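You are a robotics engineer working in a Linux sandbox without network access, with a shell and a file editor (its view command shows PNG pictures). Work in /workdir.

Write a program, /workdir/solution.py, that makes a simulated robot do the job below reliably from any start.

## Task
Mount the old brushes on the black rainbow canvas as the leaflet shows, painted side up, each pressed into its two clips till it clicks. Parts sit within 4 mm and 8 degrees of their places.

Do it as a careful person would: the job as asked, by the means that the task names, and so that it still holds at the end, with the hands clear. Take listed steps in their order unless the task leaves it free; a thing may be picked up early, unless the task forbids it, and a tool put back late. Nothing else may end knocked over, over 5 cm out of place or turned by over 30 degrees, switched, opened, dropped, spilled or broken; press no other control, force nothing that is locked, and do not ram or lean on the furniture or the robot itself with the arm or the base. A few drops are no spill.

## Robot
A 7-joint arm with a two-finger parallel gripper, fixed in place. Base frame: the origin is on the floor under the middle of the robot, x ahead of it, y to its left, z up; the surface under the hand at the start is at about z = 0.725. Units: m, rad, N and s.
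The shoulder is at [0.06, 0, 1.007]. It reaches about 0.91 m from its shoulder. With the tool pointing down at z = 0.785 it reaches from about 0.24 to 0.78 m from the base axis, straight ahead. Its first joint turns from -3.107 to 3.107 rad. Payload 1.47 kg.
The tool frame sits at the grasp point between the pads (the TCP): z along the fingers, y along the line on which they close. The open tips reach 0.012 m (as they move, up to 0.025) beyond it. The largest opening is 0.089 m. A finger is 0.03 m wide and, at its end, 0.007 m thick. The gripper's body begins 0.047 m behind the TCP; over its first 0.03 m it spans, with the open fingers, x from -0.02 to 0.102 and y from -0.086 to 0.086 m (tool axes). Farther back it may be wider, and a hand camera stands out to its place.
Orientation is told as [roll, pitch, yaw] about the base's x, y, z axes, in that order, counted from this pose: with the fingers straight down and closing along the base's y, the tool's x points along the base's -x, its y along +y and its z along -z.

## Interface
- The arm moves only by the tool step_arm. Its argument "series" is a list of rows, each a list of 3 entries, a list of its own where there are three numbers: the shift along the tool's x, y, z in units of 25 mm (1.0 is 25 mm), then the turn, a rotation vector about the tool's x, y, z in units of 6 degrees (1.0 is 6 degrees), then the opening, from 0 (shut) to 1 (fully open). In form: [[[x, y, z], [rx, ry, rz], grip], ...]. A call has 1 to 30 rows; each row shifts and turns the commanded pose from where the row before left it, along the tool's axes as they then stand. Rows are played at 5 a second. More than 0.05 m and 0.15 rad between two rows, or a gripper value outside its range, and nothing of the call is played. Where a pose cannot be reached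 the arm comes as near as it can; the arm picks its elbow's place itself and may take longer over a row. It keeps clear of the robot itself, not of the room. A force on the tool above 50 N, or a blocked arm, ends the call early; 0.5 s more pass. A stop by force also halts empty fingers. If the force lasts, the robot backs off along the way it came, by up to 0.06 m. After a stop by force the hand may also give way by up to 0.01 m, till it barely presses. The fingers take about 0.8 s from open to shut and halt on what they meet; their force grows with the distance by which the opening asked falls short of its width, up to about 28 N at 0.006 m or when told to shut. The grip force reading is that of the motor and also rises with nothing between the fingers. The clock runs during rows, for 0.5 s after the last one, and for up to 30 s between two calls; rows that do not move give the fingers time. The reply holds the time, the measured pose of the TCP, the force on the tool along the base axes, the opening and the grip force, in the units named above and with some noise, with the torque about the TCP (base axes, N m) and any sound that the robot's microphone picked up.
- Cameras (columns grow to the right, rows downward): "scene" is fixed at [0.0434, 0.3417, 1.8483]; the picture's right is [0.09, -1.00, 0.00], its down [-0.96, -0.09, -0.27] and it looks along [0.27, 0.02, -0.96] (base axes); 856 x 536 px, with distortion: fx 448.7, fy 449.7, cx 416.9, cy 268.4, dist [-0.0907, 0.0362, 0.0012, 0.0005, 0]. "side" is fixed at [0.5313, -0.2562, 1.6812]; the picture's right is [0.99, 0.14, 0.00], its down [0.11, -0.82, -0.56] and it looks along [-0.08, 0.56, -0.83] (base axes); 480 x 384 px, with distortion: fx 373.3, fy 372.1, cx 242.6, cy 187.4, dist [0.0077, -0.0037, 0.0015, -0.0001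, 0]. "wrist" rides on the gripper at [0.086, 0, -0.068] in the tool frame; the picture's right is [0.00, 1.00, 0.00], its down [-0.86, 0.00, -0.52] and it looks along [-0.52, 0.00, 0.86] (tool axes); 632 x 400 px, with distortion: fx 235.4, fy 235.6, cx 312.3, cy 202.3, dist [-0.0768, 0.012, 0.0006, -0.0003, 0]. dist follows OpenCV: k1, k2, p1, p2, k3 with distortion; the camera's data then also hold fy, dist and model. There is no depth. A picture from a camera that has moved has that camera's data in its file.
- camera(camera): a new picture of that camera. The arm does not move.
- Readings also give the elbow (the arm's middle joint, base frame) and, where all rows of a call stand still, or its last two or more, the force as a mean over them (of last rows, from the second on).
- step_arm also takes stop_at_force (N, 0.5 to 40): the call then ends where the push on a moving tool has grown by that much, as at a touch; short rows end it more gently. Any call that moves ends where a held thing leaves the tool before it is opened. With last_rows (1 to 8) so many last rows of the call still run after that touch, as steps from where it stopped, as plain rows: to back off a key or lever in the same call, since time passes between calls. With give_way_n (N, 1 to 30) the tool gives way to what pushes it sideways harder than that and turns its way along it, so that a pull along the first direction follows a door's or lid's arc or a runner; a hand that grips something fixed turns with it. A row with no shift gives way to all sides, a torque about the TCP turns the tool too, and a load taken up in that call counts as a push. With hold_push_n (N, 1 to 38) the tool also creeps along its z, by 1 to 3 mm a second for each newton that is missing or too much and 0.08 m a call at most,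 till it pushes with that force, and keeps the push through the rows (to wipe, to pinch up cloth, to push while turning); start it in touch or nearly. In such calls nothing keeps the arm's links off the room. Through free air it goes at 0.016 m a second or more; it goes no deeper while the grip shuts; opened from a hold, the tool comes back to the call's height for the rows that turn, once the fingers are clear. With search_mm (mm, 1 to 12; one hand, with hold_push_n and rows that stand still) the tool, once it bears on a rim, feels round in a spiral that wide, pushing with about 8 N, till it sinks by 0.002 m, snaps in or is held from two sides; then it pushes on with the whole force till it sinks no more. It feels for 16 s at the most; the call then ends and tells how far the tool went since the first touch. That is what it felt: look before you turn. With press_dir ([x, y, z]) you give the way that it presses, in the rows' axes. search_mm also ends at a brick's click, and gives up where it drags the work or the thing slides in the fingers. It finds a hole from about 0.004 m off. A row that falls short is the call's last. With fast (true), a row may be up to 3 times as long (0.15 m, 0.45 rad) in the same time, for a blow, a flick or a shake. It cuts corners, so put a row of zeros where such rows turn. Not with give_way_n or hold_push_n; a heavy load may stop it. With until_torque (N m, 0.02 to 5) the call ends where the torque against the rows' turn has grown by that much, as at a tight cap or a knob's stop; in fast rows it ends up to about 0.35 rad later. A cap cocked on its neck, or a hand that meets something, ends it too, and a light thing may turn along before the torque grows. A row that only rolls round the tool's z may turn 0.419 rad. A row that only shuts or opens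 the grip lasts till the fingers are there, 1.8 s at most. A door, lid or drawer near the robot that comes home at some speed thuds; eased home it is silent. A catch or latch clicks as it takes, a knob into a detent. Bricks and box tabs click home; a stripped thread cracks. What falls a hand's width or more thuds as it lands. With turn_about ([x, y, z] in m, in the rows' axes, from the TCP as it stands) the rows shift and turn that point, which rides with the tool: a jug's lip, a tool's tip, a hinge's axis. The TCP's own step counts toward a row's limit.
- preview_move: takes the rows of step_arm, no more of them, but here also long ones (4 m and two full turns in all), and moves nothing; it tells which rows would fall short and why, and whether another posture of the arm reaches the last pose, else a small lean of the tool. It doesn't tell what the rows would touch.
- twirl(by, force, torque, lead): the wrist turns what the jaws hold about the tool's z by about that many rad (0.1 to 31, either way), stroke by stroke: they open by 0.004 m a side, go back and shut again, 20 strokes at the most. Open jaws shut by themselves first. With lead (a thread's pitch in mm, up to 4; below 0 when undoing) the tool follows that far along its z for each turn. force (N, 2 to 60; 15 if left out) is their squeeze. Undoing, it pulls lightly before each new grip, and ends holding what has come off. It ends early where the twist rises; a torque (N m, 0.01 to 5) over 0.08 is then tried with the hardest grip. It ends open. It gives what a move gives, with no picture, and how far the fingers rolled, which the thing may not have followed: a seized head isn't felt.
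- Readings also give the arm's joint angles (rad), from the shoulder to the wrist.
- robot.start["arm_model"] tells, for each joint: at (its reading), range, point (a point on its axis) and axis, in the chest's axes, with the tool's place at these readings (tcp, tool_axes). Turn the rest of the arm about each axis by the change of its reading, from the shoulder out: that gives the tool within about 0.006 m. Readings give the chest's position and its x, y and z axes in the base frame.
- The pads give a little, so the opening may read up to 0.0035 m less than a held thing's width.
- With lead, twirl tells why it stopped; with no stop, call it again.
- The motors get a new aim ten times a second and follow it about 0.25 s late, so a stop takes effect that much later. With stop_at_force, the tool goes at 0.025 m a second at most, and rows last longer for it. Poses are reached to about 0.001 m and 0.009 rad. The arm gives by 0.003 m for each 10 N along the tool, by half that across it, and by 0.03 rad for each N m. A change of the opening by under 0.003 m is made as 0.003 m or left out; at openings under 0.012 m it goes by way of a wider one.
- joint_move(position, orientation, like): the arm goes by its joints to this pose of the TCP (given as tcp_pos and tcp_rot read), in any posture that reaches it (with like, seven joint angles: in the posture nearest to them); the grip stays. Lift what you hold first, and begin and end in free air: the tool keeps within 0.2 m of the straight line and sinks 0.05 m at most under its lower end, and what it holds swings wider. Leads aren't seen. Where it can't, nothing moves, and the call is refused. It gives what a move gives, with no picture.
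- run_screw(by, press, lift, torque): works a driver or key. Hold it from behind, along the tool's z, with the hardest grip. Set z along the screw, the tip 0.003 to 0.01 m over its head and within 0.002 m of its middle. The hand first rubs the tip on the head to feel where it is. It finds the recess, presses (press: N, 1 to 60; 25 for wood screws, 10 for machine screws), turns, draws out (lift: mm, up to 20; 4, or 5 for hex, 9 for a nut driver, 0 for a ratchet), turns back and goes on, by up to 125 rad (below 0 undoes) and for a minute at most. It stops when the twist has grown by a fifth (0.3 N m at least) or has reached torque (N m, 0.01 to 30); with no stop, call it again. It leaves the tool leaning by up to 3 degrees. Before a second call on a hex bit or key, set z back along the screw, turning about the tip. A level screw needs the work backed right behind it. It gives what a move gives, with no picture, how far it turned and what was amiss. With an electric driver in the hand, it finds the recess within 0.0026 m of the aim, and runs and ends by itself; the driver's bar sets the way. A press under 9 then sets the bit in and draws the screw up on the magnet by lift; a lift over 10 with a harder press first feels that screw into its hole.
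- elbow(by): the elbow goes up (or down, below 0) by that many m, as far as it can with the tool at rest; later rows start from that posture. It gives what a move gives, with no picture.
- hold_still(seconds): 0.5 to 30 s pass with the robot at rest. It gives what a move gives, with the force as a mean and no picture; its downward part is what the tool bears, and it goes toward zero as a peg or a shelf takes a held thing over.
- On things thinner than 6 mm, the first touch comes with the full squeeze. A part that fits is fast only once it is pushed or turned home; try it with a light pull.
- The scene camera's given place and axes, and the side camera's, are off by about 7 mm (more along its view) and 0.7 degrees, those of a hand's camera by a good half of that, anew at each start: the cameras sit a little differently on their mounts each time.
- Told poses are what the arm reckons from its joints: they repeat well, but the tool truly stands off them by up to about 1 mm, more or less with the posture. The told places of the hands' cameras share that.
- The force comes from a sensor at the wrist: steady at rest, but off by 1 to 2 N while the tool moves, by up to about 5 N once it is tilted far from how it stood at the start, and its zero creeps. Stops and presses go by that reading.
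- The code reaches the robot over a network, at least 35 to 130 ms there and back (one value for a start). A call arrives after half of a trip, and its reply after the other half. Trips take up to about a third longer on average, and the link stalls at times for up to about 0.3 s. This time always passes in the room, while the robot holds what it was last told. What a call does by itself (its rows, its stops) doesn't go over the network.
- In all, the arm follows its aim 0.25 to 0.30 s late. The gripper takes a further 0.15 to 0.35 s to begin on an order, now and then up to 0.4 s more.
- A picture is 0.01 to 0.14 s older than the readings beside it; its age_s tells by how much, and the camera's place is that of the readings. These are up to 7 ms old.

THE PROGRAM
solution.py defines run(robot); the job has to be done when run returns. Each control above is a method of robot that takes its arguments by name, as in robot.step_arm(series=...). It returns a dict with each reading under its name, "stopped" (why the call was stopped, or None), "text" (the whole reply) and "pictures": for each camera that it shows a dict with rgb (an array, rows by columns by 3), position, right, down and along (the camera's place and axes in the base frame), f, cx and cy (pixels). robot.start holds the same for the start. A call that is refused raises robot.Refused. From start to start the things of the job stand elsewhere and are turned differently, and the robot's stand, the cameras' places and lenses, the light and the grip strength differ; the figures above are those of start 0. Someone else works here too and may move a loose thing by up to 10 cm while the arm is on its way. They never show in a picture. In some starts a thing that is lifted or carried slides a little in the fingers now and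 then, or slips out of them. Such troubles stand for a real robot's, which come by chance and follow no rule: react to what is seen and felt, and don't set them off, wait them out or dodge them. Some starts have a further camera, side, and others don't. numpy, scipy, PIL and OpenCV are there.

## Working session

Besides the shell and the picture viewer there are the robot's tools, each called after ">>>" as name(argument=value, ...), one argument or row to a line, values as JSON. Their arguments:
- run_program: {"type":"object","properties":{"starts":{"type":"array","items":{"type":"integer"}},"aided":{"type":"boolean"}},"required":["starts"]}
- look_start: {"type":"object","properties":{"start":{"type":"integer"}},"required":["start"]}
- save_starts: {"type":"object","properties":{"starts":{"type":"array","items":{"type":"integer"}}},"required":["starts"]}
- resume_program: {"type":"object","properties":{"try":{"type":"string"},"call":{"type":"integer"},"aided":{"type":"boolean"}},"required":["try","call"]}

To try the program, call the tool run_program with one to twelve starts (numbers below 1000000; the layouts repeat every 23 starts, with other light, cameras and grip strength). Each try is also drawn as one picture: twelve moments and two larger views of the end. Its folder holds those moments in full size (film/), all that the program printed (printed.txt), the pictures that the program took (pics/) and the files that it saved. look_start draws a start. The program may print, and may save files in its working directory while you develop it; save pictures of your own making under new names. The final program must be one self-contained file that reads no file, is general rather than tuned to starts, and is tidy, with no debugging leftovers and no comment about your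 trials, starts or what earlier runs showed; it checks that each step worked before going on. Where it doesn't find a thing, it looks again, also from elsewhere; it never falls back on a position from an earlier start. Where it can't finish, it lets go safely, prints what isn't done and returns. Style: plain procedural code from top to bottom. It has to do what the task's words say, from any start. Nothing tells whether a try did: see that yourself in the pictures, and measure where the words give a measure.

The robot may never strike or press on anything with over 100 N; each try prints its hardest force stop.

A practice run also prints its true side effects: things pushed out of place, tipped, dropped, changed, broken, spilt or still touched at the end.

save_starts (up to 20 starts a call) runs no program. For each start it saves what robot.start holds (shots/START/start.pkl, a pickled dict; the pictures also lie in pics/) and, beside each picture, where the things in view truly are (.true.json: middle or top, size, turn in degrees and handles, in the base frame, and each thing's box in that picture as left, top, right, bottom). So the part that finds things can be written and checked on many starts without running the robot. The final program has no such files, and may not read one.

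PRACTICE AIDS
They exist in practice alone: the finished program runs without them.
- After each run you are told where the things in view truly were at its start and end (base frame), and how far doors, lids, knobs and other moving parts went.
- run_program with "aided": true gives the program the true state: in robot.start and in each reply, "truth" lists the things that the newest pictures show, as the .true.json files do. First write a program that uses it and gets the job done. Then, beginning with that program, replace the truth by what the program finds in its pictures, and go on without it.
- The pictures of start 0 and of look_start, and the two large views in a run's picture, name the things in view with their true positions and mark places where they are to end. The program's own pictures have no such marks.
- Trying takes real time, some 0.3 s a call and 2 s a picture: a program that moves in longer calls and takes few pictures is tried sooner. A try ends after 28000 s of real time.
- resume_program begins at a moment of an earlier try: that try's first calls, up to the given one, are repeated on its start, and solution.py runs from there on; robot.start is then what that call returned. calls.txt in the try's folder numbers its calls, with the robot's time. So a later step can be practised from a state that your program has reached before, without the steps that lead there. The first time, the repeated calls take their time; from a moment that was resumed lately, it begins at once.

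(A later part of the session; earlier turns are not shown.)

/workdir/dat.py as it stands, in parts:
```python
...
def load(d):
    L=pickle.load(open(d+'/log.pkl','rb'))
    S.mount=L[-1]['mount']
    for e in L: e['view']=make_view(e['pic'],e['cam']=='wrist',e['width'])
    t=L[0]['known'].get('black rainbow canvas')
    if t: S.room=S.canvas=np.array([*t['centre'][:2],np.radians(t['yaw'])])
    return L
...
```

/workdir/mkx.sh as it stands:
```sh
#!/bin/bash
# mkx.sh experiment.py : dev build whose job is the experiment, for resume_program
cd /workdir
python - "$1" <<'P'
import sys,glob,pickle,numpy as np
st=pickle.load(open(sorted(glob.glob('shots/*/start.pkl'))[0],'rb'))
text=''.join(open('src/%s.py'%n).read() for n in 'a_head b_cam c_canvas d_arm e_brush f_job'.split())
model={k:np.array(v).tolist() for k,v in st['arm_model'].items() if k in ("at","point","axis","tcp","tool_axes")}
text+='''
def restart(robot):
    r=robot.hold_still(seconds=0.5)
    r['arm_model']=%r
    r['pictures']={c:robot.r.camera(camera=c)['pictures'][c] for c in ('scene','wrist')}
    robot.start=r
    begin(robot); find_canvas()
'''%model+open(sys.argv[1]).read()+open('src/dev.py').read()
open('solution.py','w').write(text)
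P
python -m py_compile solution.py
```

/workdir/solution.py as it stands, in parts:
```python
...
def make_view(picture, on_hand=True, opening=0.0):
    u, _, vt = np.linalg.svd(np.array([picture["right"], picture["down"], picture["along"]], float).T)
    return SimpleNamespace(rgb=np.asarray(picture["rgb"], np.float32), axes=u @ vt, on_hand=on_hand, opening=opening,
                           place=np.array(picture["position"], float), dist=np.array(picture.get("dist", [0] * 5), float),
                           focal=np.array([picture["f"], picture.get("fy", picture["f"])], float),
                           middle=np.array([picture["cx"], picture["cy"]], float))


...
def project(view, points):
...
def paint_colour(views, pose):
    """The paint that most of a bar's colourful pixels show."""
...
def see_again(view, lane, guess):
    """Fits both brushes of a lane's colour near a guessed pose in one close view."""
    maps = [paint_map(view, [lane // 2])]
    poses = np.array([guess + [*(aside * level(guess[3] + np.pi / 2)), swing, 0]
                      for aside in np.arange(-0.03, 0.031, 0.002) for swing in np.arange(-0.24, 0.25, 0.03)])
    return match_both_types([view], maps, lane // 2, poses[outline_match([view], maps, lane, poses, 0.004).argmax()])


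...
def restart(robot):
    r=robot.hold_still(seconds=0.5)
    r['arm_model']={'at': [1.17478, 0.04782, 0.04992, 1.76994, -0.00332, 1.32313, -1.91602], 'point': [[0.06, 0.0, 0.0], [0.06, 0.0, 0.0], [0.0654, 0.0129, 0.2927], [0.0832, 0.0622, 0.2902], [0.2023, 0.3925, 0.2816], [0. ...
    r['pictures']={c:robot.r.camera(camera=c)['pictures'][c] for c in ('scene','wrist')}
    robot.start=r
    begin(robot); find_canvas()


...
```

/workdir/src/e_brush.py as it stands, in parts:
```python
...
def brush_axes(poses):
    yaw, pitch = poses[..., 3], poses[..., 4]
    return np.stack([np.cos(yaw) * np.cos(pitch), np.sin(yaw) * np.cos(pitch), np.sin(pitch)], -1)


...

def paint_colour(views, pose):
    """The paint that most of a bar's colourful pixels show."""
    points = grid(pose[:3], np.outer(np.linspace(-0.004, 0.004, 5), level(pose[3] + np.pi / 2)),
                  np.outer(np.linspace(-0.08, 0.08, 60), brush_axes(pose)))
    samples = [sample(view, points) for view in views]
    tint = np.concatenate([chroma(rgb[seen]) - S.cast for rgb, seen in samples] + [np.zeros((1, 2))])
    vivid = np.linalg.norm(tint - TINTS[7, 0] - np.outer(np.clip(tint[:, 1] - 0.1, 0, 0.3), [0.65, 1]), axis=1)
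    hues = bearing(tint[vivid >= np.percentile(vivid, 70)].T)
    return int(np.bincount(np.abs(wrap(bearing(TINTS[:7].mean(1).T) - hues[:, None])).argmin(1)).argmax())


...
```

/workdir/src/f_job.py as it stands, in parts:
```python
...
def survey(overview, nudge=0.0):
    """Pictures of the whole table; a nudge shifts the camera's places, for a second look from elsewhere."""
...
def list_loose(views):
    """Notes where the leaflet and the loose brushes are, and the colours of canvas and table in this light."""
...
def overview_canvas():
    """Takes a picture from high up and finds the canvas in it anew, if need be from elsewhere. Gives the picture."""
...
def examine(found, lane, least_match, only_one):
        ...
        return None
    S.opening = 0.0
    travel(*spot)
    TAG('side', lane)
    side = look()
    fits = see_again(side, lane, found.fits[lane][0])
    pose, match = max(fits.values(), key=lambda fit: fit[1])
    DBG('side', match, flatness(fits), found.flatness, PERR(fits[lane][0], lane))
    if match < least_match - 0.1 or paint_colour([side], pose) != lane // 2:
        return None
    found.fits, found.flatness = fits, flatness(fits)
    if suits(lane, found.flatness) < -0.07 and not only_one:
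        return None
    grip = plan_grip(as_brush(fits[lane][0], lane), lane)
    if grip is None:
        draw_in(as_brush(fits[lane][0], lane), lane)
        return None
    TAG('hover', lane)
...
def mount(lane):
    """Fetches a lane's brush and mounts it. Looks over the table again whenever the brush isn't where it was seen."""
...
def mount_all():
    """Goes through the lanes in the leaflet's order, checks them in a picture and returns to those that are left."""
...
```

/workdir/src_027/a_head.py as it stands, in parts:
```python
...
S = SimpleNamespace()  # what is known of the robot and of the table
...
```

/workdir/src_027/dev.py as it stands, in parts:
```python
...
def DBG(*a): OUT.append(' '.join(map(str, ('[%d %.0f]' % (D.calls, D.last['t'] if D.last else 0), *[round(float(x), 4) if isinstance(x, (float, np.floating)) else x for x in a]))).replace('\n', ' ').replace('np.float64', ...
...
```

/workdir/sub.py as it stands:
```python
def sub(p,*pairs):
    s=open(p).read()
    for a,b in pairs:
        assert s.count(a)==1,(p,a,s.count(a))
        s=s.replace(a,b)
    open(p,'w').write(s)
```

```bash
cd /workdir && cut -c1-200 runs/033_start142/dbg.txt | grep -v "  press" | tail -n +7; cat runs/033_start142/printed.txt; cat > x5.py <<'E'


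def run(robot):
    restart(robot)
    S.mounted=[0]
    list_loose(survey(overview_canvas()))
    for lane in (1,2,3,4,5,6,7):
        ok=mount(lane)
        if ok: S.mounted.append(lane)
        DBG('RESULT',lane,ok)
E
./mkx.sh x5.py
```

```text
[33 468] loose 4:0.79/0.10 4:0.60/-0.03 5:0.88/0.25 5:0.86/-0.29 6:0.94/0.25 6:0.92/-0.13
[35 485] err [-0.4  0.  -1.4] z0.7296 p-0.0 t0
[35 485] drag in 0.14 0.1047 0.0
[37 490] down short 0.5093 low 0.4901 err [-0.305 -0.698 -0.509] [ 0.  -0.5  2.7] [ 1.042  1.29   0.613  0.747 -0.717  1.185  1.061]
[39 492] shut 0.012 [-0.4 -1.5  5.5] [ 0.151 -0.352 -0.06 ]
[41 497] dragged [-21.72  -57.12    2.475] [ 0.5 -0.1  0.4]
[45 503] MOVED pointed blue brush [0.328, 0.709, 0.731] [0.306, 0.652, 0.731] -65.0 -65.0 ('side', 12)
[45 503] track [ 0.113 -0.471  0.155] 1.0 1.0
[57 524] leaflet [-0.031  0.166 -0.743] 0.881 cast [0.042 0.069] [0.067 0.165]
[57 524] loose 4:0.79/0.09 4:0.60/-0.03 5:0.88/0.25 5:0.87/-0.28 6:0.97/-0.17 6:0.94/0.23
[59 542]   > joint_move None [] [0.586, -0.339, 0.014, 2.143, 0.007, 1.335, -0.005]
[61 544] side 0.9691 -0.1305 -0.1672 err [ 0.1  0.3 -2.1] z0.7289 p0.0 t0
[63 546] hover 0.9078 -0.2252 err [-0.2 -0.6  0. ] z0.7310 p0.0 t0 0.9956
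[63 546] grip (offset=(0.10335), aside=0, opening=0.021, blocked=(0.03779615894264786), cost=(0.0), pitch=(0.0), roll=(0.0))
[65 552] down short -0.9 low 0.565 err [-0.717 -0.245  0.9  ] [-0.2  0.4  0.5] [ 1.045  1.105  0.318  1.002 -0.325  1.08   0.911]
[66 553] shut 0.012 [-0.2  0.5  0.4] [-0.766 -0.378  0.8  ]
[67 553]   truth in hand shut [ 0.243 -0.247 -0.001] 0
[67 553] as seen 0.7619 0.7619 2.0
[70 560]   truth in hand carry [-0.736  0.201 -0.473] 8
[70 560] track [-0.072 -0.373  0.992] 1.0 0.9626
[70 560]   likeness 0.4275 868
[70 560]   slid [-0.6  0.  10. ] 0.965
[73 564] laid 0 [ 0.216 -0.365  0.392] [0.  0.1 0.7] 0.012 [ 0.218  0.384  0.087  2.143 -0.066  0.627 -0.387]
[77 569]   truth in lane [-0.436 -0.145  1.   ] 0.0 1
[79 572]   truth in lane [-0.436 -0.145  1.   ] 0.0 1
[79 572] track [ 0.441  0.128 -0.719] 0.9333 0.9051
[79 572] inspect -7.5 0.0 0.9817 0.0285
[82 578] lane grip 0.0 0.0 0.012 [ 0.17  -0.221  0.3  ]
[91 588]   > step_arm None ['heard: snap'] [0.225, 0.353, 0.079, 2.161, -0.049, 0.62, -0.4]
[92 589] pressed True 19.1 [-0.5 -0.1  0.3]
[92 589] RESULT True
[92 589] cpu 46.5638 pictures 29
```

>>> resume_program(
  try="027_start147",
  call=56,
  aided=true,
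)

```text
start 147: the program ran to its end; ended at 647 s after 291 calls; force stops 0; side effects: none; picture: runs/034_start147/film.png
truly, at the start (base frame, m): black rainbow canvas middle [0.435, -0.115, 0.744], turned -90.0 degrees; flat green brush middle [0.339, 0.253, 0.749], turned -2.0 degrees; pointed green brush middle [0.431, 0.245, 0.749], turned -2.0 degrees; flat yellow brush middle [0.264, 0.266, 0.731], turned 177.0 degrees; pointed yellow brush middle [0.45, -0.445, 0.75], turned 175.0 degrees; pointed orange brush middle [0.674, -0.527, 0.731], turned 157.0 degrees; flat orange brush middle [0.523, 0.246, 0.749], turned -2.0 degrees; flat red brush middle [0.654, 0.239, 0.731], turned -22.0 degrees; pointed red brush middle [0.474, 0.288, 0.747], turned 0.0 degrees; flat pink brush middle [0.587, -0.488, 0.749], turned 171.0 degrees; pointed pink brush middle [0.36, -0.447, 0.749], turned 171.0 degrees; pointed purple brush middle [0.54, -0.491, 0.749], turned 171.0 degrees; flat purple brush middle [0.495, -0.476, 0.749], turned 171.0 degrees; pointed blue brush middle [0.569, 0.245, 0.749], turned -2.0 degrees; flat blue brush middle [0.405, -0.459, 0.749], turned 171.0 degrees; brush picture leaflet middle [0.712, -0.156, 0.858], turned -88.0 degrees
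truly, at the end (base frame, m): black rainbow canvas middle [0.437, -0.119, 0.744], turned -90.0 degrees; flat green brush middle [0.437, 0.057, 0.757], turned -90.0 degrees; pointed green brush middle [0.461, 0.244, 0.749], turned -176.0 degrees; flat yellow brush middle [0.432, 0.003, 0.757], turned -90.0 degrees; pointed yellow brush middle [0.42, -0.024, 0.757], turned -90.0 degrees; pointed orange brush middle [0.427, -0.051, 0.757], turned -90.0 degrees; flat orange brush middle [0.43, -0.078, 0.757], turned -90.0 degrees; flat red brush middle [0.436, -0.105, 0.757], turned -90.0 degrees; pointed red brush middle [0.432, -0.132, 0.757], turned -90.0 degrees; flat pink brush middle [0.587, -0.488, 0.749], turned 171.0 degrees; pointed pink brush middle [0.36, -0.447, 0.749], turned 171.0 degrees; pointed purple brush middle [0.54, -0.491, 0.749], turned 171.0 degrees; flat purple brush middle [0.495, -0.476, 0.749], turned 171.0 degrees; pointed blue brush middle [0.569, 0.245, 0.749], turned -2.0 degrees; flat blue brush middle [0.405, -0.459, 0.749], turned 171.0 degrees; brush picture leaflet middle [0.712, -0.156, 0.858], turned -88.0 degrees
```

```bash
cd /workdir && cut -c1-220 runs/034_start147/dbg.txt | grep -v "  press" | head -70; cat runs/034_start147/printed.txt; cat picl.py; cat lane.sh
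```

```text
[1 106]   > hold_still None [] [-0.11, -0.134, 0.506, 2.423, 0.075, 0.806, -0.826]
[4 115]   > joint_move None [] [0.386, -0.332, 0.009, 2.053, 0.003, 1.422, 0.131]
[20 138] canvas [ 0.436 -0.116 -1.572] 0.9296 [-2.17  -2.148  0.595 -4.679 -1.096  4.282]
[20 138] leaflet [ 0.046  0.182 -0.743] 0.9241 cast [0.023 0.004] [0.068 0.172]
[20 138] loose 0:0.69/0.06 0:0.56/-0.19 0:0.28/-0.30 1:0.64/-0.09 1:0.59/0.07 2:0.89/-0.12 2:0.78/0.15 3:0.93/0.20 3:0.89/-0.09 4:0.84/0.13 4:0.73/-0.06 5:0.91/0.29 5:0.87/-0.22 5:0.29/0.05 6:0.97/-0.20 6:0.97/0.27 6:0.3
[22 158] track [ 0.39  -0.038  0.396] 1.0 0.9567
[34 176] leaflet [ 0.046  0.182 -0.743] 0.9103 cast [0.023 0.004] [0.067 0.168]
[34 176] loose 0:0.58/-0.20 1:0.64/-0.10 1:0.61/0.08 2:0.90/-0.12 2:0.80/0.15 3:0.90/-0.10 3:0.89/0.13 4:0.85/0.13 4:0.73/-0.06 4:0.31/0.13 5:0.91/0.28 5:0.88/-0.22 5:0.33/-0.04 5:0.28/0.07 6:0.98/-0.21 6:0.98/0.34 6:0.3
[36 195] side 0.4743 -0.2243 -0.1952 err [-3.3  6.2  1.1] z0.7501 p-0.3 t135
[38 199] track [-0.151 -0.13  -0.11 ] 1.0 0.982
[50 217] leaflet [ 0.046  0.182 -0.743] 0.9195 cast [0.022 0.002] [0.068 0.171]
[50 217] loose 0:0.75/-0.38 1:0.66/-0.10 1:0.63/0.08 2:0.89/-0.13 2:0.79/0.13 3:0.91/-0.12 3:0.89/0.14 4:0.85/0.13 4:0.76/-0.06 5:0.91/0.28 5:0.87/-0.22 5:0.32/-0.02 6:0.99/-0.21 6:0.98/0.27 6:0.38/0.12 6:0.34/0.20
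[52 238] side 0.4544 -0.1011 -0.3786 err [-2.8  5.9  1. ] z0.7500 p-0.1 t135
[54 242] track [0.08  0.392 0.088] 1.0 0.9864
[66 260] leaflet [ 0.046  0.182 -0.743] 0.9156 cast [0.022 0.004] [0.067 0.168]
[66 260] loose 0:0.58/-0.24 1:0.64/-0.10 1:0.62/0.08 2:0.90/-0.14 2:0.79/0.15 3:0.92/-0.12 3:0.89/0.14 4:0.84/0.13 4:0.73/-0.06 5:0.91/0.30 5:0.87/-0.22 5:0.32/-0.02 6:0.98/0.28 6:0.98/-0.21 6:0.38/0.08 6:0.34/0.24
[68 279] side 0.4797 -0.2361 -0.2411 err [-2.3  6.6  0.7] z0.7497 p-0.3 t135
[70 283] track [-0.056  0.045 -0.245] 1.0 0.991
[82 301] leaflet [ 0.046  0.182 -0.743] 0.9248 cast [0.024 0.003] [0.065 0.17 ]
[82 301] loose 0:0.73/-0.43 1:0.68/-0.14 1:0.61/0.10 2:0.89/-0.12 2:0.74/0.14 3:0.92/-0.10 3:0.88/0.12 3:0.32/-0.04 4:0.84/0.12 4:0.68/-0.08 4:0.31/0.17 5:0.90/0.25 5:0.87/-0.22 6:0.99/-0.23 6:0.95/0.36 6:0.33/0.08
[84 320] side 0.4713 -0.117 -0.4309 err [-6.5  4.5  1.8] z0.7508 p0.8 t135
[86 324] track [ 0.123 -0.26  -0.221] 1.0 0.9685
[98 342] leaflet [ 0.046  0.182 -0.743] 0.9201 cast [0.023 0.004] [0.066 0.169]
[98 342] loose 0:0.62/-0.20 1:0.66/-0.10 1:0.62/0.10 2:0.88/-0.08 2:0.74/0.12 3:0.90/0.13 3:0.90/-0.12 4:0.80/0.09 4:0.74/-0.08 5:0.91/0.29 5:0.88/-0.22 6:1.00/-0.21 6:0.98/0.29 6:0.38/0.08 6:0.35/0.04
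[100 365] side 0.4683 -0.0913 -0.1959 err [-2.5  6.2  1. ] z0.7500 p-0.1 t135
[102 369] track [-0.168 -0.05   1.082] 1.0 0.9685
[114 387] leaflet [ 0.046  0.182 -0.743] 0.9157 cast [0.023 0.004] [0.066 0.167]
[114 387] loose 0:0.74/-0.40 1:0.64/-0.09 1:0.63/0.09 2:0.90/-0.13 2:0.80/0.15 3:0.92/-0.14 3:0.89/0.13 4:0.84/0.12 4:0.75/-0.06 5:0.90/0.28 5:0.87/-0.22 5:0.30/-0.01 6:0.98/-0.22 6:0.98/0.32 6:0.38/0.08 6:0.34/0.20
[114 387] RESULT 1 False
[116 404] side 0.8512 -0.0321 0.0873 err [-0.5  0.1  2.9] z0.7339 p-0.2 t29
[118 406] hover 0.7628 0.0956 err [0.2 0.3 3. ] z0.7340 p-0.4 t29 0.9957
[118 406] grip (offset=(0.017100000000000004), aside=0, opening=0.021, blocked=(0.1238328423084961), cost=(16.8), pitch=(0.0), roll=(0.0))
[120 411] down short 0.0528 low 3.8512 err [-0.172  0.546 -0.053] [-0.3 -0.5  0.4] [-0.096 -0.159  0.969  2.929  0.445  0.325  2.065]
[121 412] shut 0.0108 [-0.2 -0.4  0.3] [-0.066  0.64   0.046]
[122 412]   truth in hand shut [-0.212 -0.581  3.012] 30
[122 412] as seen 0.1049 0.128 -10.0
[125 418]   truth in hand carry [-0.319 -0.033  2.128] 31
[125 418] track [ 0.109 -0.677 -1.429] 1.0 0.9423
[125 418]   likeness 1.0 0
[128 423] laid 0 [ 0.215 -0.48  -0.748] [0.5 1.5 1. ] 0.0108 [-0.087  0.264  0.096  2.325 -0.044  0.555  0.045]
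[132 427]   truth in lane [-0.5  0.8  3. ] -2.0 29
[134 430]   truth in lane [-0.5  0.8  3. ] -2.0 29
[134 430] track [-0.18  -0.111  0.848] 1.0 0.8663
[134 430] inspect 22.5 -0.5 0.9551 0.0713
[137 436] lane grip 0.56 -0.0 0.012 [ 0.136 -0.474  0.232]
[138 438]   pull [ 0.9 -0.4  0.4] [ 0.7 -0.2  0.3]
[138 438] regrip 0.56 0.0 0.0
[141 442] laid 0 [-0.268 -0.101 -0.2  ] [-0.5 -0.2  0.6] 0.012 [ 0.037  0.07  -0.023  2.606  0.002  0.463  0.012]
[145 447]   truth in lane [ 0.5 -0.2  1. ] 0.0 1
[147 450]   truth in lane [ 0.5 -0.2  1. ] 0.0 1
[147 450] track [ 0.192 -1.004  1.332] 1.0 0.8614
[147 450] inspect 0.0 -0.5 0.9769 0.0775
[154 458]   > step_arm None ['heard: snap'] [0.106, 0.038, -0.094, 2.608, 0.01, 0.489, 0.003]
[155 459] pressed True 21.7 [-0.3  0.   0.1]
[155 459] RESULT 2 True
[157 463] side 0.7993 -0.1326 -0.0889 err [-0.3 -0.2  0.9] z0.7509 p-0.7 t2
[159 464] hover 0.7317 -0.1334 err [0.4 0.1 1.7] z0.7517 p-2.4 t2 0.9689
[159 464] grip (offset=(0.08835000000000001), aside=0, opening=0.021, blocked=(0.18245711398161776), cost=(9.494853677794133), pitch=(0.0), roll=(0.0))
[161 469] down short -0.7285 low 20.8198 err [-0.104 -0.328  0.729] [-0.3 -0.4  0.6] [-0.524  0.728 -0.412  1.648  0.393  0.878  0.545]
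[162 471] shut 0.012 [-0.3 -0.3  0.6] [-0.1   -0.328  0.828]
[163 471]   truth in hand shut [-0.406  0.42   0.726] 2
[163 471] as seen 0.6779 0.6779 0.0
[166 476]   truth in hand carry [-0.328  0.204  1.066] 9
[166 476] track [-0.157  0.003 -1.667] 0.9 0.8354
[166 476]   likeness 0.9858 754
[168 480]   > step_arm stopped in row 5: the force on the tool changed by as much as was aske ["stopped in row 5: the force on the tool changed by as much as was asked; the commanded pose now lies on the row's line, as f
[169 481]   > step_arm stopped in row 3: the force on the tool changed by as much as was aske ["stopped in row 3: the force on the tool changed by as much as was asked; the commanded pose now lies on the row's line, as f
[169 481] laid 1 [-0.123 -0.192 -3.129] [0.2 0.  0.3] 0.012 [-0.01   0.031 -0.052  2.644  0.007  0.463 -0.068]
[173 486]   truth in lane [-0.5  -0.45  1.  ] 0.0 1
[175 489]   truth in lane [-0.5  -0.45  1.  ] 0.0 1
import sys,glob,json,numpy as np,cv2
d=sys.argv[1]
calls=[l.split() for l in open(d+'/calls.txt') if l.strip().endswith('camera')]
fs=sorted(glob.glob(d+'/pics/*.png'),key=lambda f:int(f.split('/')[-1].split('_')[0]))
fs=fs[len(fs)-len(calls):]
if len(sys.argv)==4:
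    for c,f in zip(calls,fs):
        p=json.load(open(f[:-3]+'json'))['position']
        if float(sys.argv[2])<=float(c[1])<=float(sys.argv[3]) and p[2]<0.96: print(c[0]+'@'+c[1][:-2],'(%.2f %.2f %.2f)'%tuple(p),end=' | ')
else:
    want=sys.argv[2].split(',');T=[]
    for c,f in zip(calls,fs):
        if c[0] in want:
            im=cv2.resize(cv2.imread(f),None,fx=0.72,fy=0.72,interpolation=cv2.INTER_AREA);cv2.putText(im,c[0]+' '+c[1]+'s',(4,18),0,0.6,(0,0,255),2);T.append(im)
    while len(T)%3:T.append(0*T[0])
    cv2.imwrite('/tmp/m1.png',np.vstack([np.hstack(T[i:i+3]) for i in range(0,len(T),3)]))
#!/bin/bash
# lane.sh dir lane
if [ $2 = 0 ]; then awk '/canvas/{f=1} f{print} /LANE 0/{exit}' $1/dbg.txt; else awk "/LANE $(($2-1)) /{f=1;next} f{print} /LANE $2 /{exit}" $1/dbg.txt; fi | grep -v "  press" | grep -v "\['heard: snap'\]" | sed -e 's/: the force on the tool changed.*\] \[/ [/' -e 's/\(\.[0-9]\{3\}\)[0-9]*/\1/g' | cut -c1-190
```

```bash
cd /workdir && cat > v53.py <<'E'
import pickle
from solution import *
import solution
L=pickle.load(open('runs/034_start147/log.pkl','rb'))
T=[]
for e in L:
    if e['tag']==('side',1):
        v=make_view(e['pic'],True,e['width']);S.mount=e['mount'];S.cast=np.float32([0.023,0.004]);S.canvas=e['canvas']
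        t=e['known']['pointed green brush'];c=np.array(t['centre'])
        px=project(v,c[None])[0].astype(int)
        im=cv2.getRectSubPix(e['pic']['rgb'],(300,240),(float(px[0]),float(px[1])))
        T.append(cv2.resize(im,None,fx=2,fy=2,interpolation=cv2.INTER_CUBIC)[...,::-1])
        pose=np.array([*c,np.radians(t['yaw']-90),0])
        fits=see_again(v,1,pose)
        print(e['call'],t['yaw'],paint_colour([v],pose),[(p.round(3),round(m,2),paint_colour([v],p)) for p,m in fits.values()])
cv2.imwrite('/tmp/m1.png',np.hstack(T[:2]))
E
python clean.py; python v53.py
```

```text
undefined set()
S set only set() S never set set()
1482 lines; longest 125 over 130: 0
36 177.0 0 [(array([0.459, 0.251, 0.751, 4.629, 0.035]), np.float64(0.26), 0), (array([ 0.462,  0.246,  0.75 ,  4.603, -0.01 ]), np.float64(0.47), 3)]
52 177.0 0 [(array([ 0.459,  0.243,  0.75 ,  4.656, -0.022]), np.float64(0.24), 0), (array([4.620e-01, 2.480e-01, 7.510e-01, 4.601e+00, 4.000e-03]), np.float64(0.45), 3)]
68 177.0 0 [(array([0.459, 0.256, 0.752, 4.598, 0.066]), np.float64(0.3), 0), (array([4.620e-01, 2.470e-01, 7.500e-01, 4.598e+00, 1.000e-03]), np.float64(0.47), 3)]
84 177.0 0 [(array([ 4.590e-01,  2.470e-01,  7.510e-01,  4.643e+00, -3.000e-03]), np.float64(0.24), 0), (array([0.461, 0.25 , 0.751, 4.595, 0.013]), np.float64(0.47), 3)]
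100 177.0 0 [(array([ 0.46 ,  0.243,  0.748,  4.649, -0.009]), np.float64(0.25), 0), (array([ 4.620e-01,  2.460e-01,  7.500e-01,  4.599e+00, -2.000e-03]), np.float64(0.47), 3)]
```

View /tmp/m1.png

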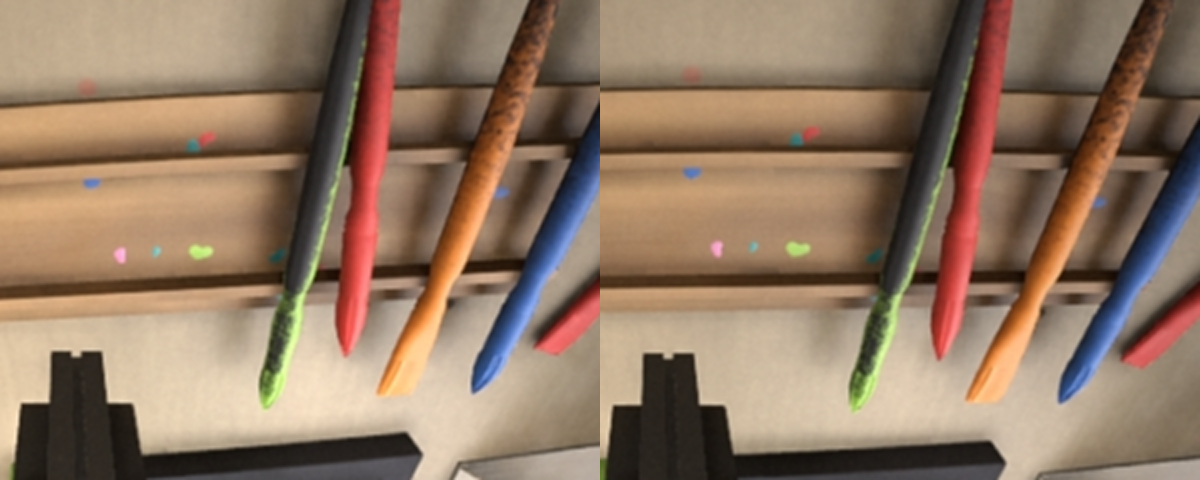

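```bash
cd /workdir && cat > x6.py <<'E'


def run(robot):
    restart(robot)
    S.mounted=[0]
    list_loose(survey(overview_canvas()))
    mount_all()
    DBG('RESULT',S.mounted)
E
./mkx.sh x6.py
```

```text
(no output)
```

>>> resume_program(
  try="027_start147",
  call=56,
  aided=true,
)

```text
start 147: the program ran to its end; ended at 1733 s after 985 calls; force stops 0; side effects: none; picture: runs/035_start147/film.png
truly, at the start (base frame, m): black rainbow canvas middle [0.435, -0.115, 0.744], turned -90.0 degrees; flat green brush middle [0.339, 0.253, 0.749], turned -2.0 degrees; pointed green brush middle [0.431, 0.245, 0.749], turned -2.0 degrees; flat yellow brush middle [0.264, 0.266, 0.731], turned 177.0 degrees; pointed yellow brush middle [0.45, -0.445, 0.75], turned 175.0 degrees; pointed orange brush middle [0.674, -0.527, 0.731], turned 157.0 degrees; flat orange brush middle [0.523, 0.246, 0.749], turned -2.0 degrees; flat red brush middle [0.654, 0.239, 0.731], turned -22.0 degrees; pointed red brush middle [0.474, 0.288, 0.747], turned 0.0 degrees; flat pink brush middle [0.587, -0.488, 0.749], turned 171.0 degrees; pointed pink brush middle [0.36, -0.447, 0.749], turned 171.0 degrees; pointed purple brush middle [0.54, -0.491, 0.749], turned 171.0 degrees; flat purple brush middle [0.495, -0.476, 0.749], turned 171.0 degrees; pointed blue brush middle [0.569, 0.245, 0.749], turned -2.0 degrees; flat blue brush middle [0.405, -0.459, 0.749], turned 171.0 degrees; brush picture leaflet middle [0.712, -0.156, 0.858], turned -88.0 degrees
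truly, at the end (base frame, m): black rainbow canvas middle [0.442, -0.126, 0.744], turned -89.0 degrees; flat green brush middle [0.439, 0.049, 0.757], turned -89.0 degrees; pointed green brush middle [0.436, 0.022, 0.757], turned -89.0 degrees; flat yellow brush middle [0.436, -0.005, 0.757], turned -89.0 degrees; pointed yellow brush middle [0.424, -0.032, 0.757], turned -89.0 degrees; pointed orange brush middle [0.431, -0.059, 0.757], turned -89.0 degrees; flat orange brush middle [0.434, -0.086, 0.757], turned -89.0 degrees; flat red brush middle [0.441, -0.113, 0.757], turned -89.0 degrees; pointed red brush middle [0.437, -0.14, 0.757], turned -90.0 degrees; flat pink brush middle [0.431, -0.167, 0.757], turned -89.0 degrees; pointed pink brush middle [0.432, -0.194, 0.757], turned -89.0 degrees; pointed purple brush middle [0.447, -0.221, 0.757], turned -89.0 degrees; flat purple brush middle [0.437, -0.248, 0.757], turned -89.0 degrees; pointed blue brush middle [0.442, -0.275, 0.757], turned -89.0 degrees; flat blue brush middle [0.435, -0.302, 0.757], turned -89.0 degrees; brush picture leaflet middle [0.712, -0.156, 0.858], turned -88.0 degrees
```

```bash
cd /workdir && cat runs/035_start147/printed.txt; grep LANE runs/035_start147/dbg.txt | tr '\n' ' '; awk '/LANE 13/{f=1} f' runs/035_start147/dbg.txt | grep -v "  press\|final\|leaflet\|track" | sed -e 's/: the force on the tool changed.*\] \[/ [/' -e 's/\(\.[0-9]\{3\}\)[0-9]*/\1/g' | cut -c1-170 | head -150
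```

```text
[114 398] LANE 1 False [143 457] LANE 3 True [170 499] LANE 4 True [197 535] LANE 5 True [225 573] LANE 6 True [272 658] LANE 7 True [301 698] LANE 8 True [329 736] LANE 9 True [371 794] LANE 10 True [435 908] LANE 11 True [467 952] LANE 12 True [515 1022] LANE 13 True [575 1110] LANE 1 True [776 1416] LANE 2 False [981 1724] LANE 2 False [515 1022] LANE 13 True
[519 1028] side 0.740 -0.093 -0.115 err [ 0.1 -1.5  0.4] z0.749 p0.2 t135
[521 1030] hover 0.709 -0.148 err [ 0.3 -1.3  0. ] z0.749 p0.0 t135 0.934
[521 1030] grip (offset=(0.086), aside=0, opening=0.021, blocked=(0.0), cost=(2.0), pitch=(0.0), roll=(0.0))
[523 1034] down short -0.5 low 18.935 err [ 0.417 -0.654  0.5  ] [-0.2  0.   0.5] [ 0.384  0.358  0.182  2.227 -0.12   0.567 -0.934]
[524 1035] shut 0.012 [ 0.  -0.2  0.5] [ 0.417 -0.654  0.5  ]
[525 1035]   truth in hand shut [-0.322 -0.644  0.003] 135
[525 1035] as seen 0.610 0.610 0.0
[528 1041]   truth in hand carry [-0.067 -0.361  0.109] 134
[528 1041]   likeness 0.673 762
[528 1041]   slid [0. 0. 0.] 0.673
[531 1046] laid 0 [ 0.291 -0.283  0.198] [0.1 0.2 0.6] 0.012 [ 0.101  0.113 -0.03   2.548  0.01   0.482  0.049]
[535 1050]   truth in lane [0.435 0.634 0.   ] 180.0 135
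[537 1054]   truth in lane [0.435 0.634 0.   ] 180.0 135
[537 1054] inspect 122.5 -1.0 0.952 0.027
[540 1059] lane grip 0.56 0.001 0.012 [0.198 0.245 0.371]
[541 1061]   pull [ 1.1 -0.1  0.8] [ 1.  -0.1  0.7]
[541 1061] regrip 0.56 0.0 -0.001
[544 1065] laid 0 [ 0.404 -0.682 -0.1  ] [0.2 0.  1.1] 0.012 [ 0.157  0.089 -0.082  2.58   0.019  0.471  0.042]
[549 1074] lane grip 0.56 -0.0 0.012 [-0.093 -0.145  0.734]
[550 1075]   pull [0.9 0.3 0.9] [ 1.  -0.1  0.3]
[550 1075] regrip 0.56 0.0 0.0
[553 1080] laid 0 [-0.09  -0.991 -0.6  ] [-0.1  1.4  0.7] 0.012 [ 0.251  0.089 -0.173  2.578  0.03   0.48   0.033]
[558 1088] lane grip 0.56 -0.0 0.012 [-0.291 -0.658  0.112]
[559 1089]   pull [1.1 0.1 0.5] [1.1 0.3 0.6]
[559 1089] regrip 0.56 0.0 0.0
[562 1094] laid 0 [ 0.411 -1.082 -1.1  ] [0.1 0.  3.2] 0.012 [ 0.342  0.089 -0.26   2.578  0.044  0.478  0.028]
[566 1098]   truth in lane [-0.582 -0.349  1.   ] 0.0 1
[568 1101]   truth in lane [-0.582 -0.349  1.   ] 0.0 1
[568 1101] inspect 2.5 0.0 0.972 0.071
[574 1108]   > step_arm None ['heard: snap'] [0.51, 0.063, -0.429, 2.583, 0.059, 0.497, 0.007]
[575 1110] pressed True 20.5 [-0.2 -0.1  0.2]
[575 1110] LANE 1 True
[577 1113] side 0.850 -0.031 0.082 err [-0.3  0.1  2.7] z0.733 p-0.2 t29
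[579 1115] hover 0.760 0.115 err [ 0.4 -0.1  2.2] z0.733 p-0.5 t29 0.996
[579 1115] grip (offset=(0.017), aside=0, opening=0.021, blocked=(0.122), cost=(16.8), pitch=(0.0), roll=(0.0))
[581 1120] down short 0.023 low 2.943 err [ 0.138 -0.027 -0.024] [0.  0.  0.8] [ 0.773 -0.101 -0.021  2.946  0.003  0.29   2.377]
[582 1121] shut 0.010 [ 0.  -0.1  0.7] [0.244 0.068 0.076]
[583 1121]   truth in hand shut [-0.383 -0.477  2.228] 29
[583 1121] as seen 0.089 0.116 -10.0
[586 1127]   truth in hand carry [-0.184 -0.899  1.701] 31
[586 1127]   likeness 1.0 0
[589 1131] laid 0 [-0.254  0.004 -0.476] [-0.1 -0.1  2. ] 0.010 [ 0.775  0.382 -0.754  2.29   0.459  0.62  -0.342]
[593 1136]   truth in lane [-0.586  0.93   2.   ] -1.0 31
[595 1139]   truth in lane [-0.586  0.93   2.   ] -1.0 31
[595 1139] inspect 17.5 0.0 0.935 0.086
[597 1144]   > step_arm stopped in row 10 [1.152, 0.182, -1.108, 2.576, 0.333, 0.506, -0.265]
[598 1145] lane grip 0.0 0.0 0.012 [ 0.098 -0.907 -2.6  ]
[602 1151]   > step_arm stopped in row 5 [0.702, 0.36, -1.025, 2.391, 0.988, 1.079, -1.063]
[602 1151] lane grip 0.56 -0.0 0.017 [ -0.264  -0.145 -16.734]
[618 1174] loose 1:0.82/0.05 2:0.31/0.03
[620 1189]   > joint_move None [] [-0.288, -0.337, -0.009, 2.142, -0.002, 1.337, 0.002]
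[622 1191] side 0.764 0.016 0.049 err [ 2.9 -2.3  3.8] z0.760 p-0.2 t45
[624 1192] hover 0.681 0.054 err [ 2.8 -0.6  2.4] z0.759 p-1.3 t45 0.992
[624 1192] grip (offset=(0.092), aside=0, opening=0.021, blocked=(0.069), cost=(0.0), pitch=(0.0), roll=(0.0))
[626 1198]   > step_arm stopped in row 11 [-0.106, 0.089, 0.101, 2.562, -0.019, 0.511, -0.003]
[626 1198] down short 1.072 low 30.619 err [-0.28   0.412 -1.072] [ 0.  -0.1  1.2] [-0.106  0.089  0.101  2.562 -0.019  0.511 -0.003]
[627 1199] shut 0.012 [-0.1  0.   0.7] [-0.379  0.311 -1.07 ]
[628 1201]   pull [ 0.2 -0.2  0.7] [-0.2 -0.3  0.3]
[629 1201]   truth in hand shut [-2.848  0.032 -1.577] 45
[629 1201] as seen 0.714 0.714 4.0
[632 1204]   truth in hand carry [-2.934  0.319 -1.987] 46
[632 1204]   likeness 0.987 853
[635 1208] laid 0 [-0.013 -0.157  0.473] [ 0.  -0.2  0.5] 0.012 [-0.101  0.07   0.099  2.583 -0.017  0.492 -0.007]
[639 1212]   truth in lane [-0.621 -1.07   0.   ] 0.0 45
[641 1215]   truth in lane [-0.621 -1.07   0.   ] 0.0 45
[641 1215] inspect 27.5 1.5 0.957 0.067
[643 1218]   > step_arm stopped in row 5 [-0.302, 0.178, -0.009, 2.421, 0.716, 0.88, -0.887]
[643 1218] lane grip 0.56 -0.001 0.018 [  0.796  -0.116 -20.175]
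[659 1241] loose 1:0.74/0.06 1:0.30/-0.06
[661 1251] side 0.758 0.069 0.063 err [ 5.9 -5.8  9.7] z0.766 p-1.6 t45
[663 1253] hover 0.687 0.092 err [ 1.6 -1.2  3. ] z0.760 p-1.0 t45 0.990
[663 1253] grip (offset=(0.092), aside=0, opening=0.021, blocked=(0.070), cost=(0.0), pitch=(0.0), roll=(0.0))
[665 1258] down short 0.649 low 30.813 err [-0.174  0.081 -0.649] [ 0.  -0.2  0.7] [-0.215  0.082  0.208  2.573 -0.04   0.506  0.017]
[666 1260] shut 0.012 [0.7 0.4 0.6] [-0.173 -0.119 -0.649]
[667 1261]   pull [ 0.2 -0.5  0.6] [ 0.2 -0.6  0.2]
[668 1261]   truth in hand shut [-1.645 -0.246 -0.99 ] 45
[668 1261] as seen 0.699 0.721 16.0
[671 1264]   truth in hand carry [-1.142 -0.091 -0.586] 46
[671 1264]   likeness 0.993 848
[674 1268] laid 0 [ 0.185 -0.071 -0.553] [ 0.1 -0.3  0.4] 0.012 [-0.204  0.068  0.199  2.585 -0.033  0.492  0.003]
[678 1272]   truth in lane [-0.604 -0.07   0.   ] 0.0 45
[680 1275]   truth in lane [-0.604 -0.07   0.   ] 0.0 45
[680 1275] inspect 35.0 1.0 0.922 0.069
[682 1279]   > step_arm stopped in row 5 [-0.463, 0.178, 0.168, 2.436, 0.691, 0.843, -0.859]
[682 1279] lane grip 0.56 -0.001 0.018 [  0.177   0.349 -17.87 ]
[698 1301] loose 0:0.33/0.01 1:0.71/0.03
[700 1310] side 0.742 0.02 0.026 err [ 3.8 -5.5  9.3] z0.766 p-1.3 t45
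[702 1312] hover 0.687 0.095 err [ 1.5 -0.7  2.2] z0.759 p-0.9 t45 0.993
[702 1312] grip (offset=(0.092), aside=0, opening=0.021, blocked=(0.093), cost=(0.0), pitch=(0.0), roll=(0.0))
[704 1317] down short 0.996 low 30.376 err [ 0.285 -0.129 -0.996] [-0.5 -0.5  3.3] [-0.127  0.086  0.122  2.569 -0.031  0.504  0.012]
[705 1318] shut 0.012 [ 0.3 -0.1  1.8] [ 0.394 -0.228 -0.498]
[706 1320]   pull [ 0.3 -0.3  0.6] [ 0.1 -0.6  0.5]
[707 1320]   truth in hand shut [-1.512  0.553 -1.733] 45
[707 1320] as seen 0.713 0.713 0.0
[710 1323]   truth in hand carry [-1.606  0.194 -1.965] 46
[710 1323]   likeness 0.996 843
[713 1327] laid 0 [ 0.416 -0.171 -1.006] [-0.2 -0.3  2.9] 0.012 [-0.12   0.068  0.117  2.583 -0.026  0.492  0.   ]
[717 1331]   truth in lane [ 0.396 -0.087  0.   ] 0.0 45
[719 1334]   truth in lane [ 0.396 -0.087  0.   ] 0.0 45
[719 1334] inspect 25.0 0.5 0.950 0.084
[721 1338]   > step_arm stopped in row 5 [-0.323, 0.183, 0.007, 2.416, 0.705, 0.883, -0.883]
[721 1338] lane grip 0.56 -0.0 0.018 [  0.544   0.362 -20.829]
[737 1360] loose 0:0.55/0.01 1:0.73/0.02 1:0.28/-0.00
[739 1367] side 0.775 0.079 0.015 err [ 2.8 -3.9  7.5] z0.764 p-2.3 t45
[741 1369] hover 0.678 0.077 err [ 1.5 -0.2  2.3] z0.759 p-0.6 t45 0.993
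[741 1369] grip (offset=(0.092), aside=0, opening=0.021, blocked=(0.047), cost=(0.0), pitch=(0.0), roll=(0.0))
[743 1374]   > step_arm stopped in row 10 [-0.302, 0.084, 0.29, 2.576, -0.056, 0.496, 0.026]
[743 1374] down short 1.130 low 30.748 err [ 0.09   0.219 -1.13 ] [ 0.  -0.4  1.3] [-0.302  0.084  0.29   2.576 -0.056  0.496  0.026]
[744 1375] shut 0.012 [ 0.1 -0.5  1. ] [ 0.091  0.219 -1.03 ]
[745 1376]   pull [ 0.1 -0.3  0.9] [ 0.1 -0.3  0.7]
[746 1376]   truth in hand shut [-1.486 -0.357 -1.694] 45
[746 1376] as seen 0.717 0.717 0.0
[749 1380]   truth in hand carry [-1.936 -0.016 -1.268] 46
[749 1380]   likeness 0.996 848
[752 1384] laid 0 [ 0.136  0.311 -0.068] [ 0.4 -1.1  1.2] 0.012 [-0.291  0.068  0.279  2.588 -0.035  0.485  0.009]
[756 1388]   truth in lane [-0.604 -0.07   0.   ] 0.0 45
[758 1391]   truth in lane [-0.604 -0.07   0.   ] 0.0 45
[758 1391] inspect 25.0 0.5 0.945 0.088
[760 1394]   > step_arm stopped in row 5 [-0.461, 0.182, 0.145, 2.419, 0.679, 0.867, -0.866]
[760 1394] lane grip 0.56 -0.0 0.018 [ -0.185   0.12  -20.559]
[776 1416] loose 1:0.74/0.05 1:0.47/0.07 1:0.30/-0.01
[776 1416] LANE 2 False
[780 1427] side 0.774 0.079 0.050 err [ 2.7 -3.4  5.3] z0.762 p-2.9 t45
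[782 1429] hover 0.684 0.081 err [ 1.8 -0.6  1.9] z0.758 p-0.8 t45 0.993
[782 1429] grip (offset=(0.092), aside=0, opening=0.021, blocked=(0.070), cost=(0.0), pitch=(0.0), roll=(0.0))
[784 1434]   > step_arm stopped in row 10 [-0.169, 0.084, 0.157, 2.571, -0.024, 0.503, -0.002]
[784 1434] down short 1.587 low 30.757 err [ 0.123 -0.189 -1.587] [ 0.  -0.4  1.2] [-0.169  0.084  0.157  2.571 -0.024  0.503 -0.002]
[785 1436] shut 0.012 [ 0.1 -0.4  1. ] [ 0.123 -0.189 -1.587]
[786 1437]   pull [ 0.2 -0.3  0.6] [ 0.1 -0.2  0.4]
[787 1437]   truth in hand shut [-1.781 -0.602 -2.029] 46
[787 1437] as seen 0.721 0.721 0.0
[790 1440]   truth in hand carry [-2.244 -0.356 -2.114] 46
[790 1440]   likeness 0.996 853
[793 1444] laid 0 [-0.306 -0.027 -0.117] [ 0.3 -0.3  0.8] 0.012 [-0.162  0.066  0.155  2.583 -0.026  0.497  0.002]
[797 1449]   truth in lane [-0.569  1.93   0.   ] 0.0 45
[799 1452]   truth in lane [-0.569  1.93   0.   ] 0.0 45
[799 1452] inspect 25.0 -1.5 0.950 0.074
[801 1455]   > step_arm stopped in row 4 [-0.351, 0.185, 0.035, 2.412, 0.698, 0.88, -0.871]
[801 1455] lane grip 0.56 0.001 0.018 [  0.115   0.445 -20.998]
[817 1477] loose 1:0.74/0.05 1:0.32/-0.04
[819 1487] side 0.759 0.065 0.055 err [ 3.3 -4.6  7.1] z0.764 p-0.6 t45
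[821 1489] hover 0.687 0.096 err [ 2.6 -1.3  2.9] z0.759 p-1.0 t45 0.992
[821 1489] grip (offset=(0.092), aside=0, opening=0.021, blocked=(0.045), cost=(0.0), pitch=(0.0), roll=(0.0))
[823 1494]   > step_arm stopped in row 9 [-0.278, 0.096, 0.264, 2.557, -0.056, 0.513, 0.023]
[823 1494] down short 0.640 low 30.684 err [-0.136 -0.017 -0.641] [0.4 0.  1.4] [-0.278  0.096  0.264  2.557 -0.056  0.513  0.023]
[824 1495] shut 0.012 [ 0.1 -0.2  1.1] [-0.235 -0.018 -0.539]
[825 1496]   pull [ 0.2 -0.1  0.8] [ 0.2 -0.2  0.6]
[826 1496]   truth in hand shut [-2.681 -0.107 -1.055] 45
[826 1496] as seen 0.703 0.738 6.0
```

```bash
cd /workdir && cat x2.py; for r in 028 029 030; do echo == $r; grep -h "TRY\|STATE" runs/${r}_start147/dbg.txt | sed -e 's/\(\.[0-9]\{3\}\)[0-9]*/\1/g' | cut -c1-130; done; tail -n 12 runs/035_start147/dbg.txt | cut -c1-150; sed -n 770,780p runs/035_start147/calls.txt
```

```text
def run(robot):
    restart(robot)
    lane=S.lane=1; S.mounted=[k for k in range(14) if k!=lane]; S.clicked=False
    DBG('STATE',inspect(lane))
    f0=close_in_lane(lane,0.0)
    DBG('FAST',f0 is not None and held_fast(f0))
    for lift in (0.001,0.004):
        for sign in (1,-1):
            play([lane_grip(lane,0,lift)]*3,in_touch=True); f0=S.force
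            for lean in np.arange(0.1,0.71,0.1)*sign:
                play([lane_grip(lane,lean,lift)]*2,in_touch=True)
                DBG('LEAN',lift,round(lean,2),S.force-f0,(S.place-S.aim[0])*1000)
                if np.linalg.norm(S.force-f0)>2.5: break
            play([lane_grip(lane,l,lift) for l in np.linspace(lean,0,7)],in_touch=True)
    lower(*lane_grip(lane,0.0)); let_go()
    st=inspect(lane); DBG('STATE',S.clicked,st and (np.degrees(st[0]),st[1]*1000))
    for first,last,lift in ((0.2,-0.35,0.002),(0.2,-0.35,0.002),(0.0,-0.5,0.003),(0.0,-0.5,0.003),(0.25,-0.25,0.001),(0.25,-0.25,0.001)):
        f0=close_in_lane(lane,0.0)
        if f0 is not None:
            if first:
                set_opening(0.0155)
                play([lane_grip(lane,l,0.001) for l in np.linspace(0,first,4)],in_touch=True)
                set_opening(0.0); DBG('W',S.width,S.force-f0)
            play([lane_grip(lane,l,0.004) for l in np.linspace(first,last,7)]+[lane_grip(lane,last,lift)],in_touch=True)
            DBG('F',S.force-f0)
            set_opening(0.0155); DBG('F open',S.force-f0)
            play([lane_grip(lane,l,lift+h) for l,h in zip(np.linspace(last,last/2,4),(0.002,0.005,0.009,0.014))],in_touch=True)
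        rise(0.035)
        st=inspect(lane); DBG('STATE',first,last,S.clicked,st and (np.degrees(st[0]),st[1]*1000))
== 028
== 029
[23 913] STATE ((2.138), (-0.000))
[25 917] TRY 0.018 0.35 True short [ 0.261 -0.031 11.522] [0.1 0.4 0.7]
[28 922] TRY 0.018 -0.35 True short [-0.247 -0.633 11.066] [-0.6 -0.1  1. ]
[31 927] TRY 0.018 0.42 True short [ 0.084  0.521 13.39 ] [-0.2  0.7  0.8]
[34 932] TRY 0.018 -0.42 True short [-0.985  0.21  13.497] [-0.2 -0.1  1.2]
[37 938] TRY 0.018 0.49 True short [ 0.418  0.093 15.311] [-0.4  0.1  0.9]
[40 943] TRY 0.018 -0.49 True short [-1.015  0.279 15.283] [0.  0.1 1.2]
[43 948] TRY 0.016 0.35 True short [0.337 1.093 7.599] [0.2 0.7 0.2]
[46 953] TRY 0.016 -0.35 True short [ 0.062 -1.235 10.101] [-0.4  0.   0.9]
[49 959] TRY 0.016 0.42 True short [ 0.264  1.288 10.199] [-0.1  1.1  0.3]
[52 964] TRY 0.016 -0.42 True short [-0.174 -0.542 12.504] [-0.3 -0.1  1.1]
[55 969] TRY 0.016 0.49 True short [-0.378 -0.502 15.062] [-0.6  0.   0.8]
[58 974] TRY 0.016 -0.49 True short [ 0.094 -0.365 14.6  ] [ 0.  -0.9  1. ]
[67 987] STATE (0.39, -0.39) False False ((122.500), (-0.999))
[75 998] STATE (0.39, -0.39) False False ((122.500), (-0.499))
[83 1009] STATE (0.39, -0.39) False False ((122.500), (-0.999))
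[97 1028] STATE (-0.39, 0.39) False False ((122.500), (-0.499))
[105 1039] STATE (-0.39, 0.39) False False ((122.500), (-0.999))
[113 1050] STATE (0.35, -0.35) False False ((122.500), (-0.999))
[121 1062] STATE (0.35, -0.35) False False ((122.500), (-0.499))
== 030
[29 925] STATE ((2.181), (-0.000))
[70 980] STATE False ((122.500), (1.500))
[84 1001] STATE 0.2 -0.35 False ((122.500), (6.938e-15))
[98 1022] STATE 0.2 -0.35 False ((119.999), (-0.499))
[109 1040] STATE 0.0 -0.5 False ((122.500), (-0.499))
[120 1058] STATE 0.0 -0.5 False ((125.000), (-0.499))
[134 1079] STATE 0.25 -0.25 False ((100.0), (6.938e-15))
[148 1101] STATE 0.25 -0.25 False ((102.5), (6.938e-15))
[983 1732] final 5 3.3812
[983 1732] final 6 2.9525
[983 1732] final 7 2.9349
[983 1732] final 8 3.1725
[983 1732] final 9 2.9993
[983 1732] final 10 2.1093
[983 1732] final 11 1.9507
[983 1732] final 12 1.9794
[983 1732] final 13 2.0069
[983 1732] final 1 2.6427
[983 1732] RESULT [0, 3, 4, 5, 6, 7, 8, 9, 10, 11, 12, 13, 1]
[983 1732] cpu 251.0523 pictures 291
770 1325.6 s step_arm
771 1326.7 s step_arm
772 1328.3 s step_arm
773 1329.3 s step_arm
774 1331.4 s step_arm
775 1331.5 s camera
776 1334.3 s step_arm
777 1334.4 s camera
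778 1336.3 s step_arm
779 1337.9 s step_arm
780 1338.9 s step_arm
```

```bash
cd /workdir && python - <<'E'
from sub import sub
sub('src/e_brush.py',
('''def paint_colour(views, pose):
    """The paint that most of a bar's colourful pixels show."""''','''def paint_colour(views, pose, up_to=0.08):
    """The paint that most of a bar's colourful pixels show, from its head up to so far past its middle."""'''),
('''np.linspace(-0.08, 0.08, 60), brush_axes(pose)''','''np.linspace(-0.08, up_to, 60), brush_axes(pose)'''))
sub('src/f_job.py',
('''    if match < least_match - 0.1 or paint_colour([side], pose) != lane // 2:
''','''    if match < least_match - 0.1 or lane // 2 not in (paint_colour([side], pose), paint_colour([side], pose, -0.04)):
'''))
E
sed -i 's/for lane in (1,2,3,4,5,6,7)/for lane in (1,2)/' x5.py; ./mkx.sh x5.py
```

```text
(no output)
```

>>> resume_program(
  try="027_start147",
  call=56,
  aided=true,
)

```text
start 147: the program ran to its end; ended at 474 s after 156 calls; force stops 0; side effects: none; picture: runs/036_start147/film.png
truly, at the start (base frame, m): black rainbow canvas middle [0.435, -0.115, 0.744], turned -90.0 degrees; flat green brush middle [0.339, 0.253, 0.749], turned -2.0 degrees; pointed green brush middle [0.431, 0.245, 0.749], turned -2.0 degrees; flat yellow brush middle [0.264, 0.266, 0.731], turned 177.0 degrees; pointed yellow brush middle [0.45, -0.445, 0.75], turned 175.0 degrees; pointed orange brush middle [0.674, -0.527, 0.731], turned 157.0 degrees; flat orange brush middle [0.523, 0.246, 0.749], turned -2.0 degrees; flat red brush middle [0.654, 0.239, 0.731], turned -22.0 degrees; pointed red brush middle [0.474, 0.288, 0.747], turned 0.0 degrees; flat pink brush middle [0.587, -0.488, 0.749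], turned 171.0 degrees; pointed pink brush middle [0.36, -0.447, 0.749], turned 171.0 degrees; pointed purple brush middle [0.54, -0.491, 0.749], turned 171.0 degrees; flat purple brush middle [0.495, -0.476, 0.749], turned 171.0 degrees; pointed blue brush middle [0.569, 0.245, 0.749], turned -2.0 degrees; flat blue brush middle [0.405, -0.459, 0.749], turned 171.0 degrees; brush picture leaflet middle [0.712, -0.156, 0.858], turned -88.0 degrees
truly, at the end (base frame, m): black rainbow canvas middle [0.435, -0.116, 0.744], turned -90.0 degrees; flat green brush middle [0.435, 0.059, 0.757], turned -90.0 degrees; pointed green brush middle [0.456, 0.244, 0.749], turned 177.0 degrees; flat yellow brush middle [0.43, 0.005, 0.757], turned -90.0 degrees; pointed yellow brush middle [0.45, -0.445, 0.75], turned 175.0 degrees; pointed orange brush middle [0.674, -0.527, 0.731], turned 157.0 degrees; flat orange brush middle [0.523, 0.246, 0.749], turned -2.0 degrees; flat red brush middle [0.654, 0.239, 0.731], turned -22.0 degrees; pointed red brush middle [0.474, 0.288, 0.747], turned 0.0 degrees; flat pink brush middle [0.587, -0.488, 0.749], turned 171.0 degrees; pointed pink brush middle [0.36, -0.447, 0.749], turned 171.0 degrees; pointed purple brush middle [0.54, -0.491, 0.749], turned 171.0 degrees; flat purple brush middle [0.495, -0.476, 0.749], turned 171.0 degrees; pointed blue brush middle [0.569, 0.245, 0.749], turned -2.0 degrees; flat blue brush middle [0.405, -0.459, 0.749], turned 171.0 degrees; brush rest middle [0.431, 0.25, 0.735], turned -92.0 degrees
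```

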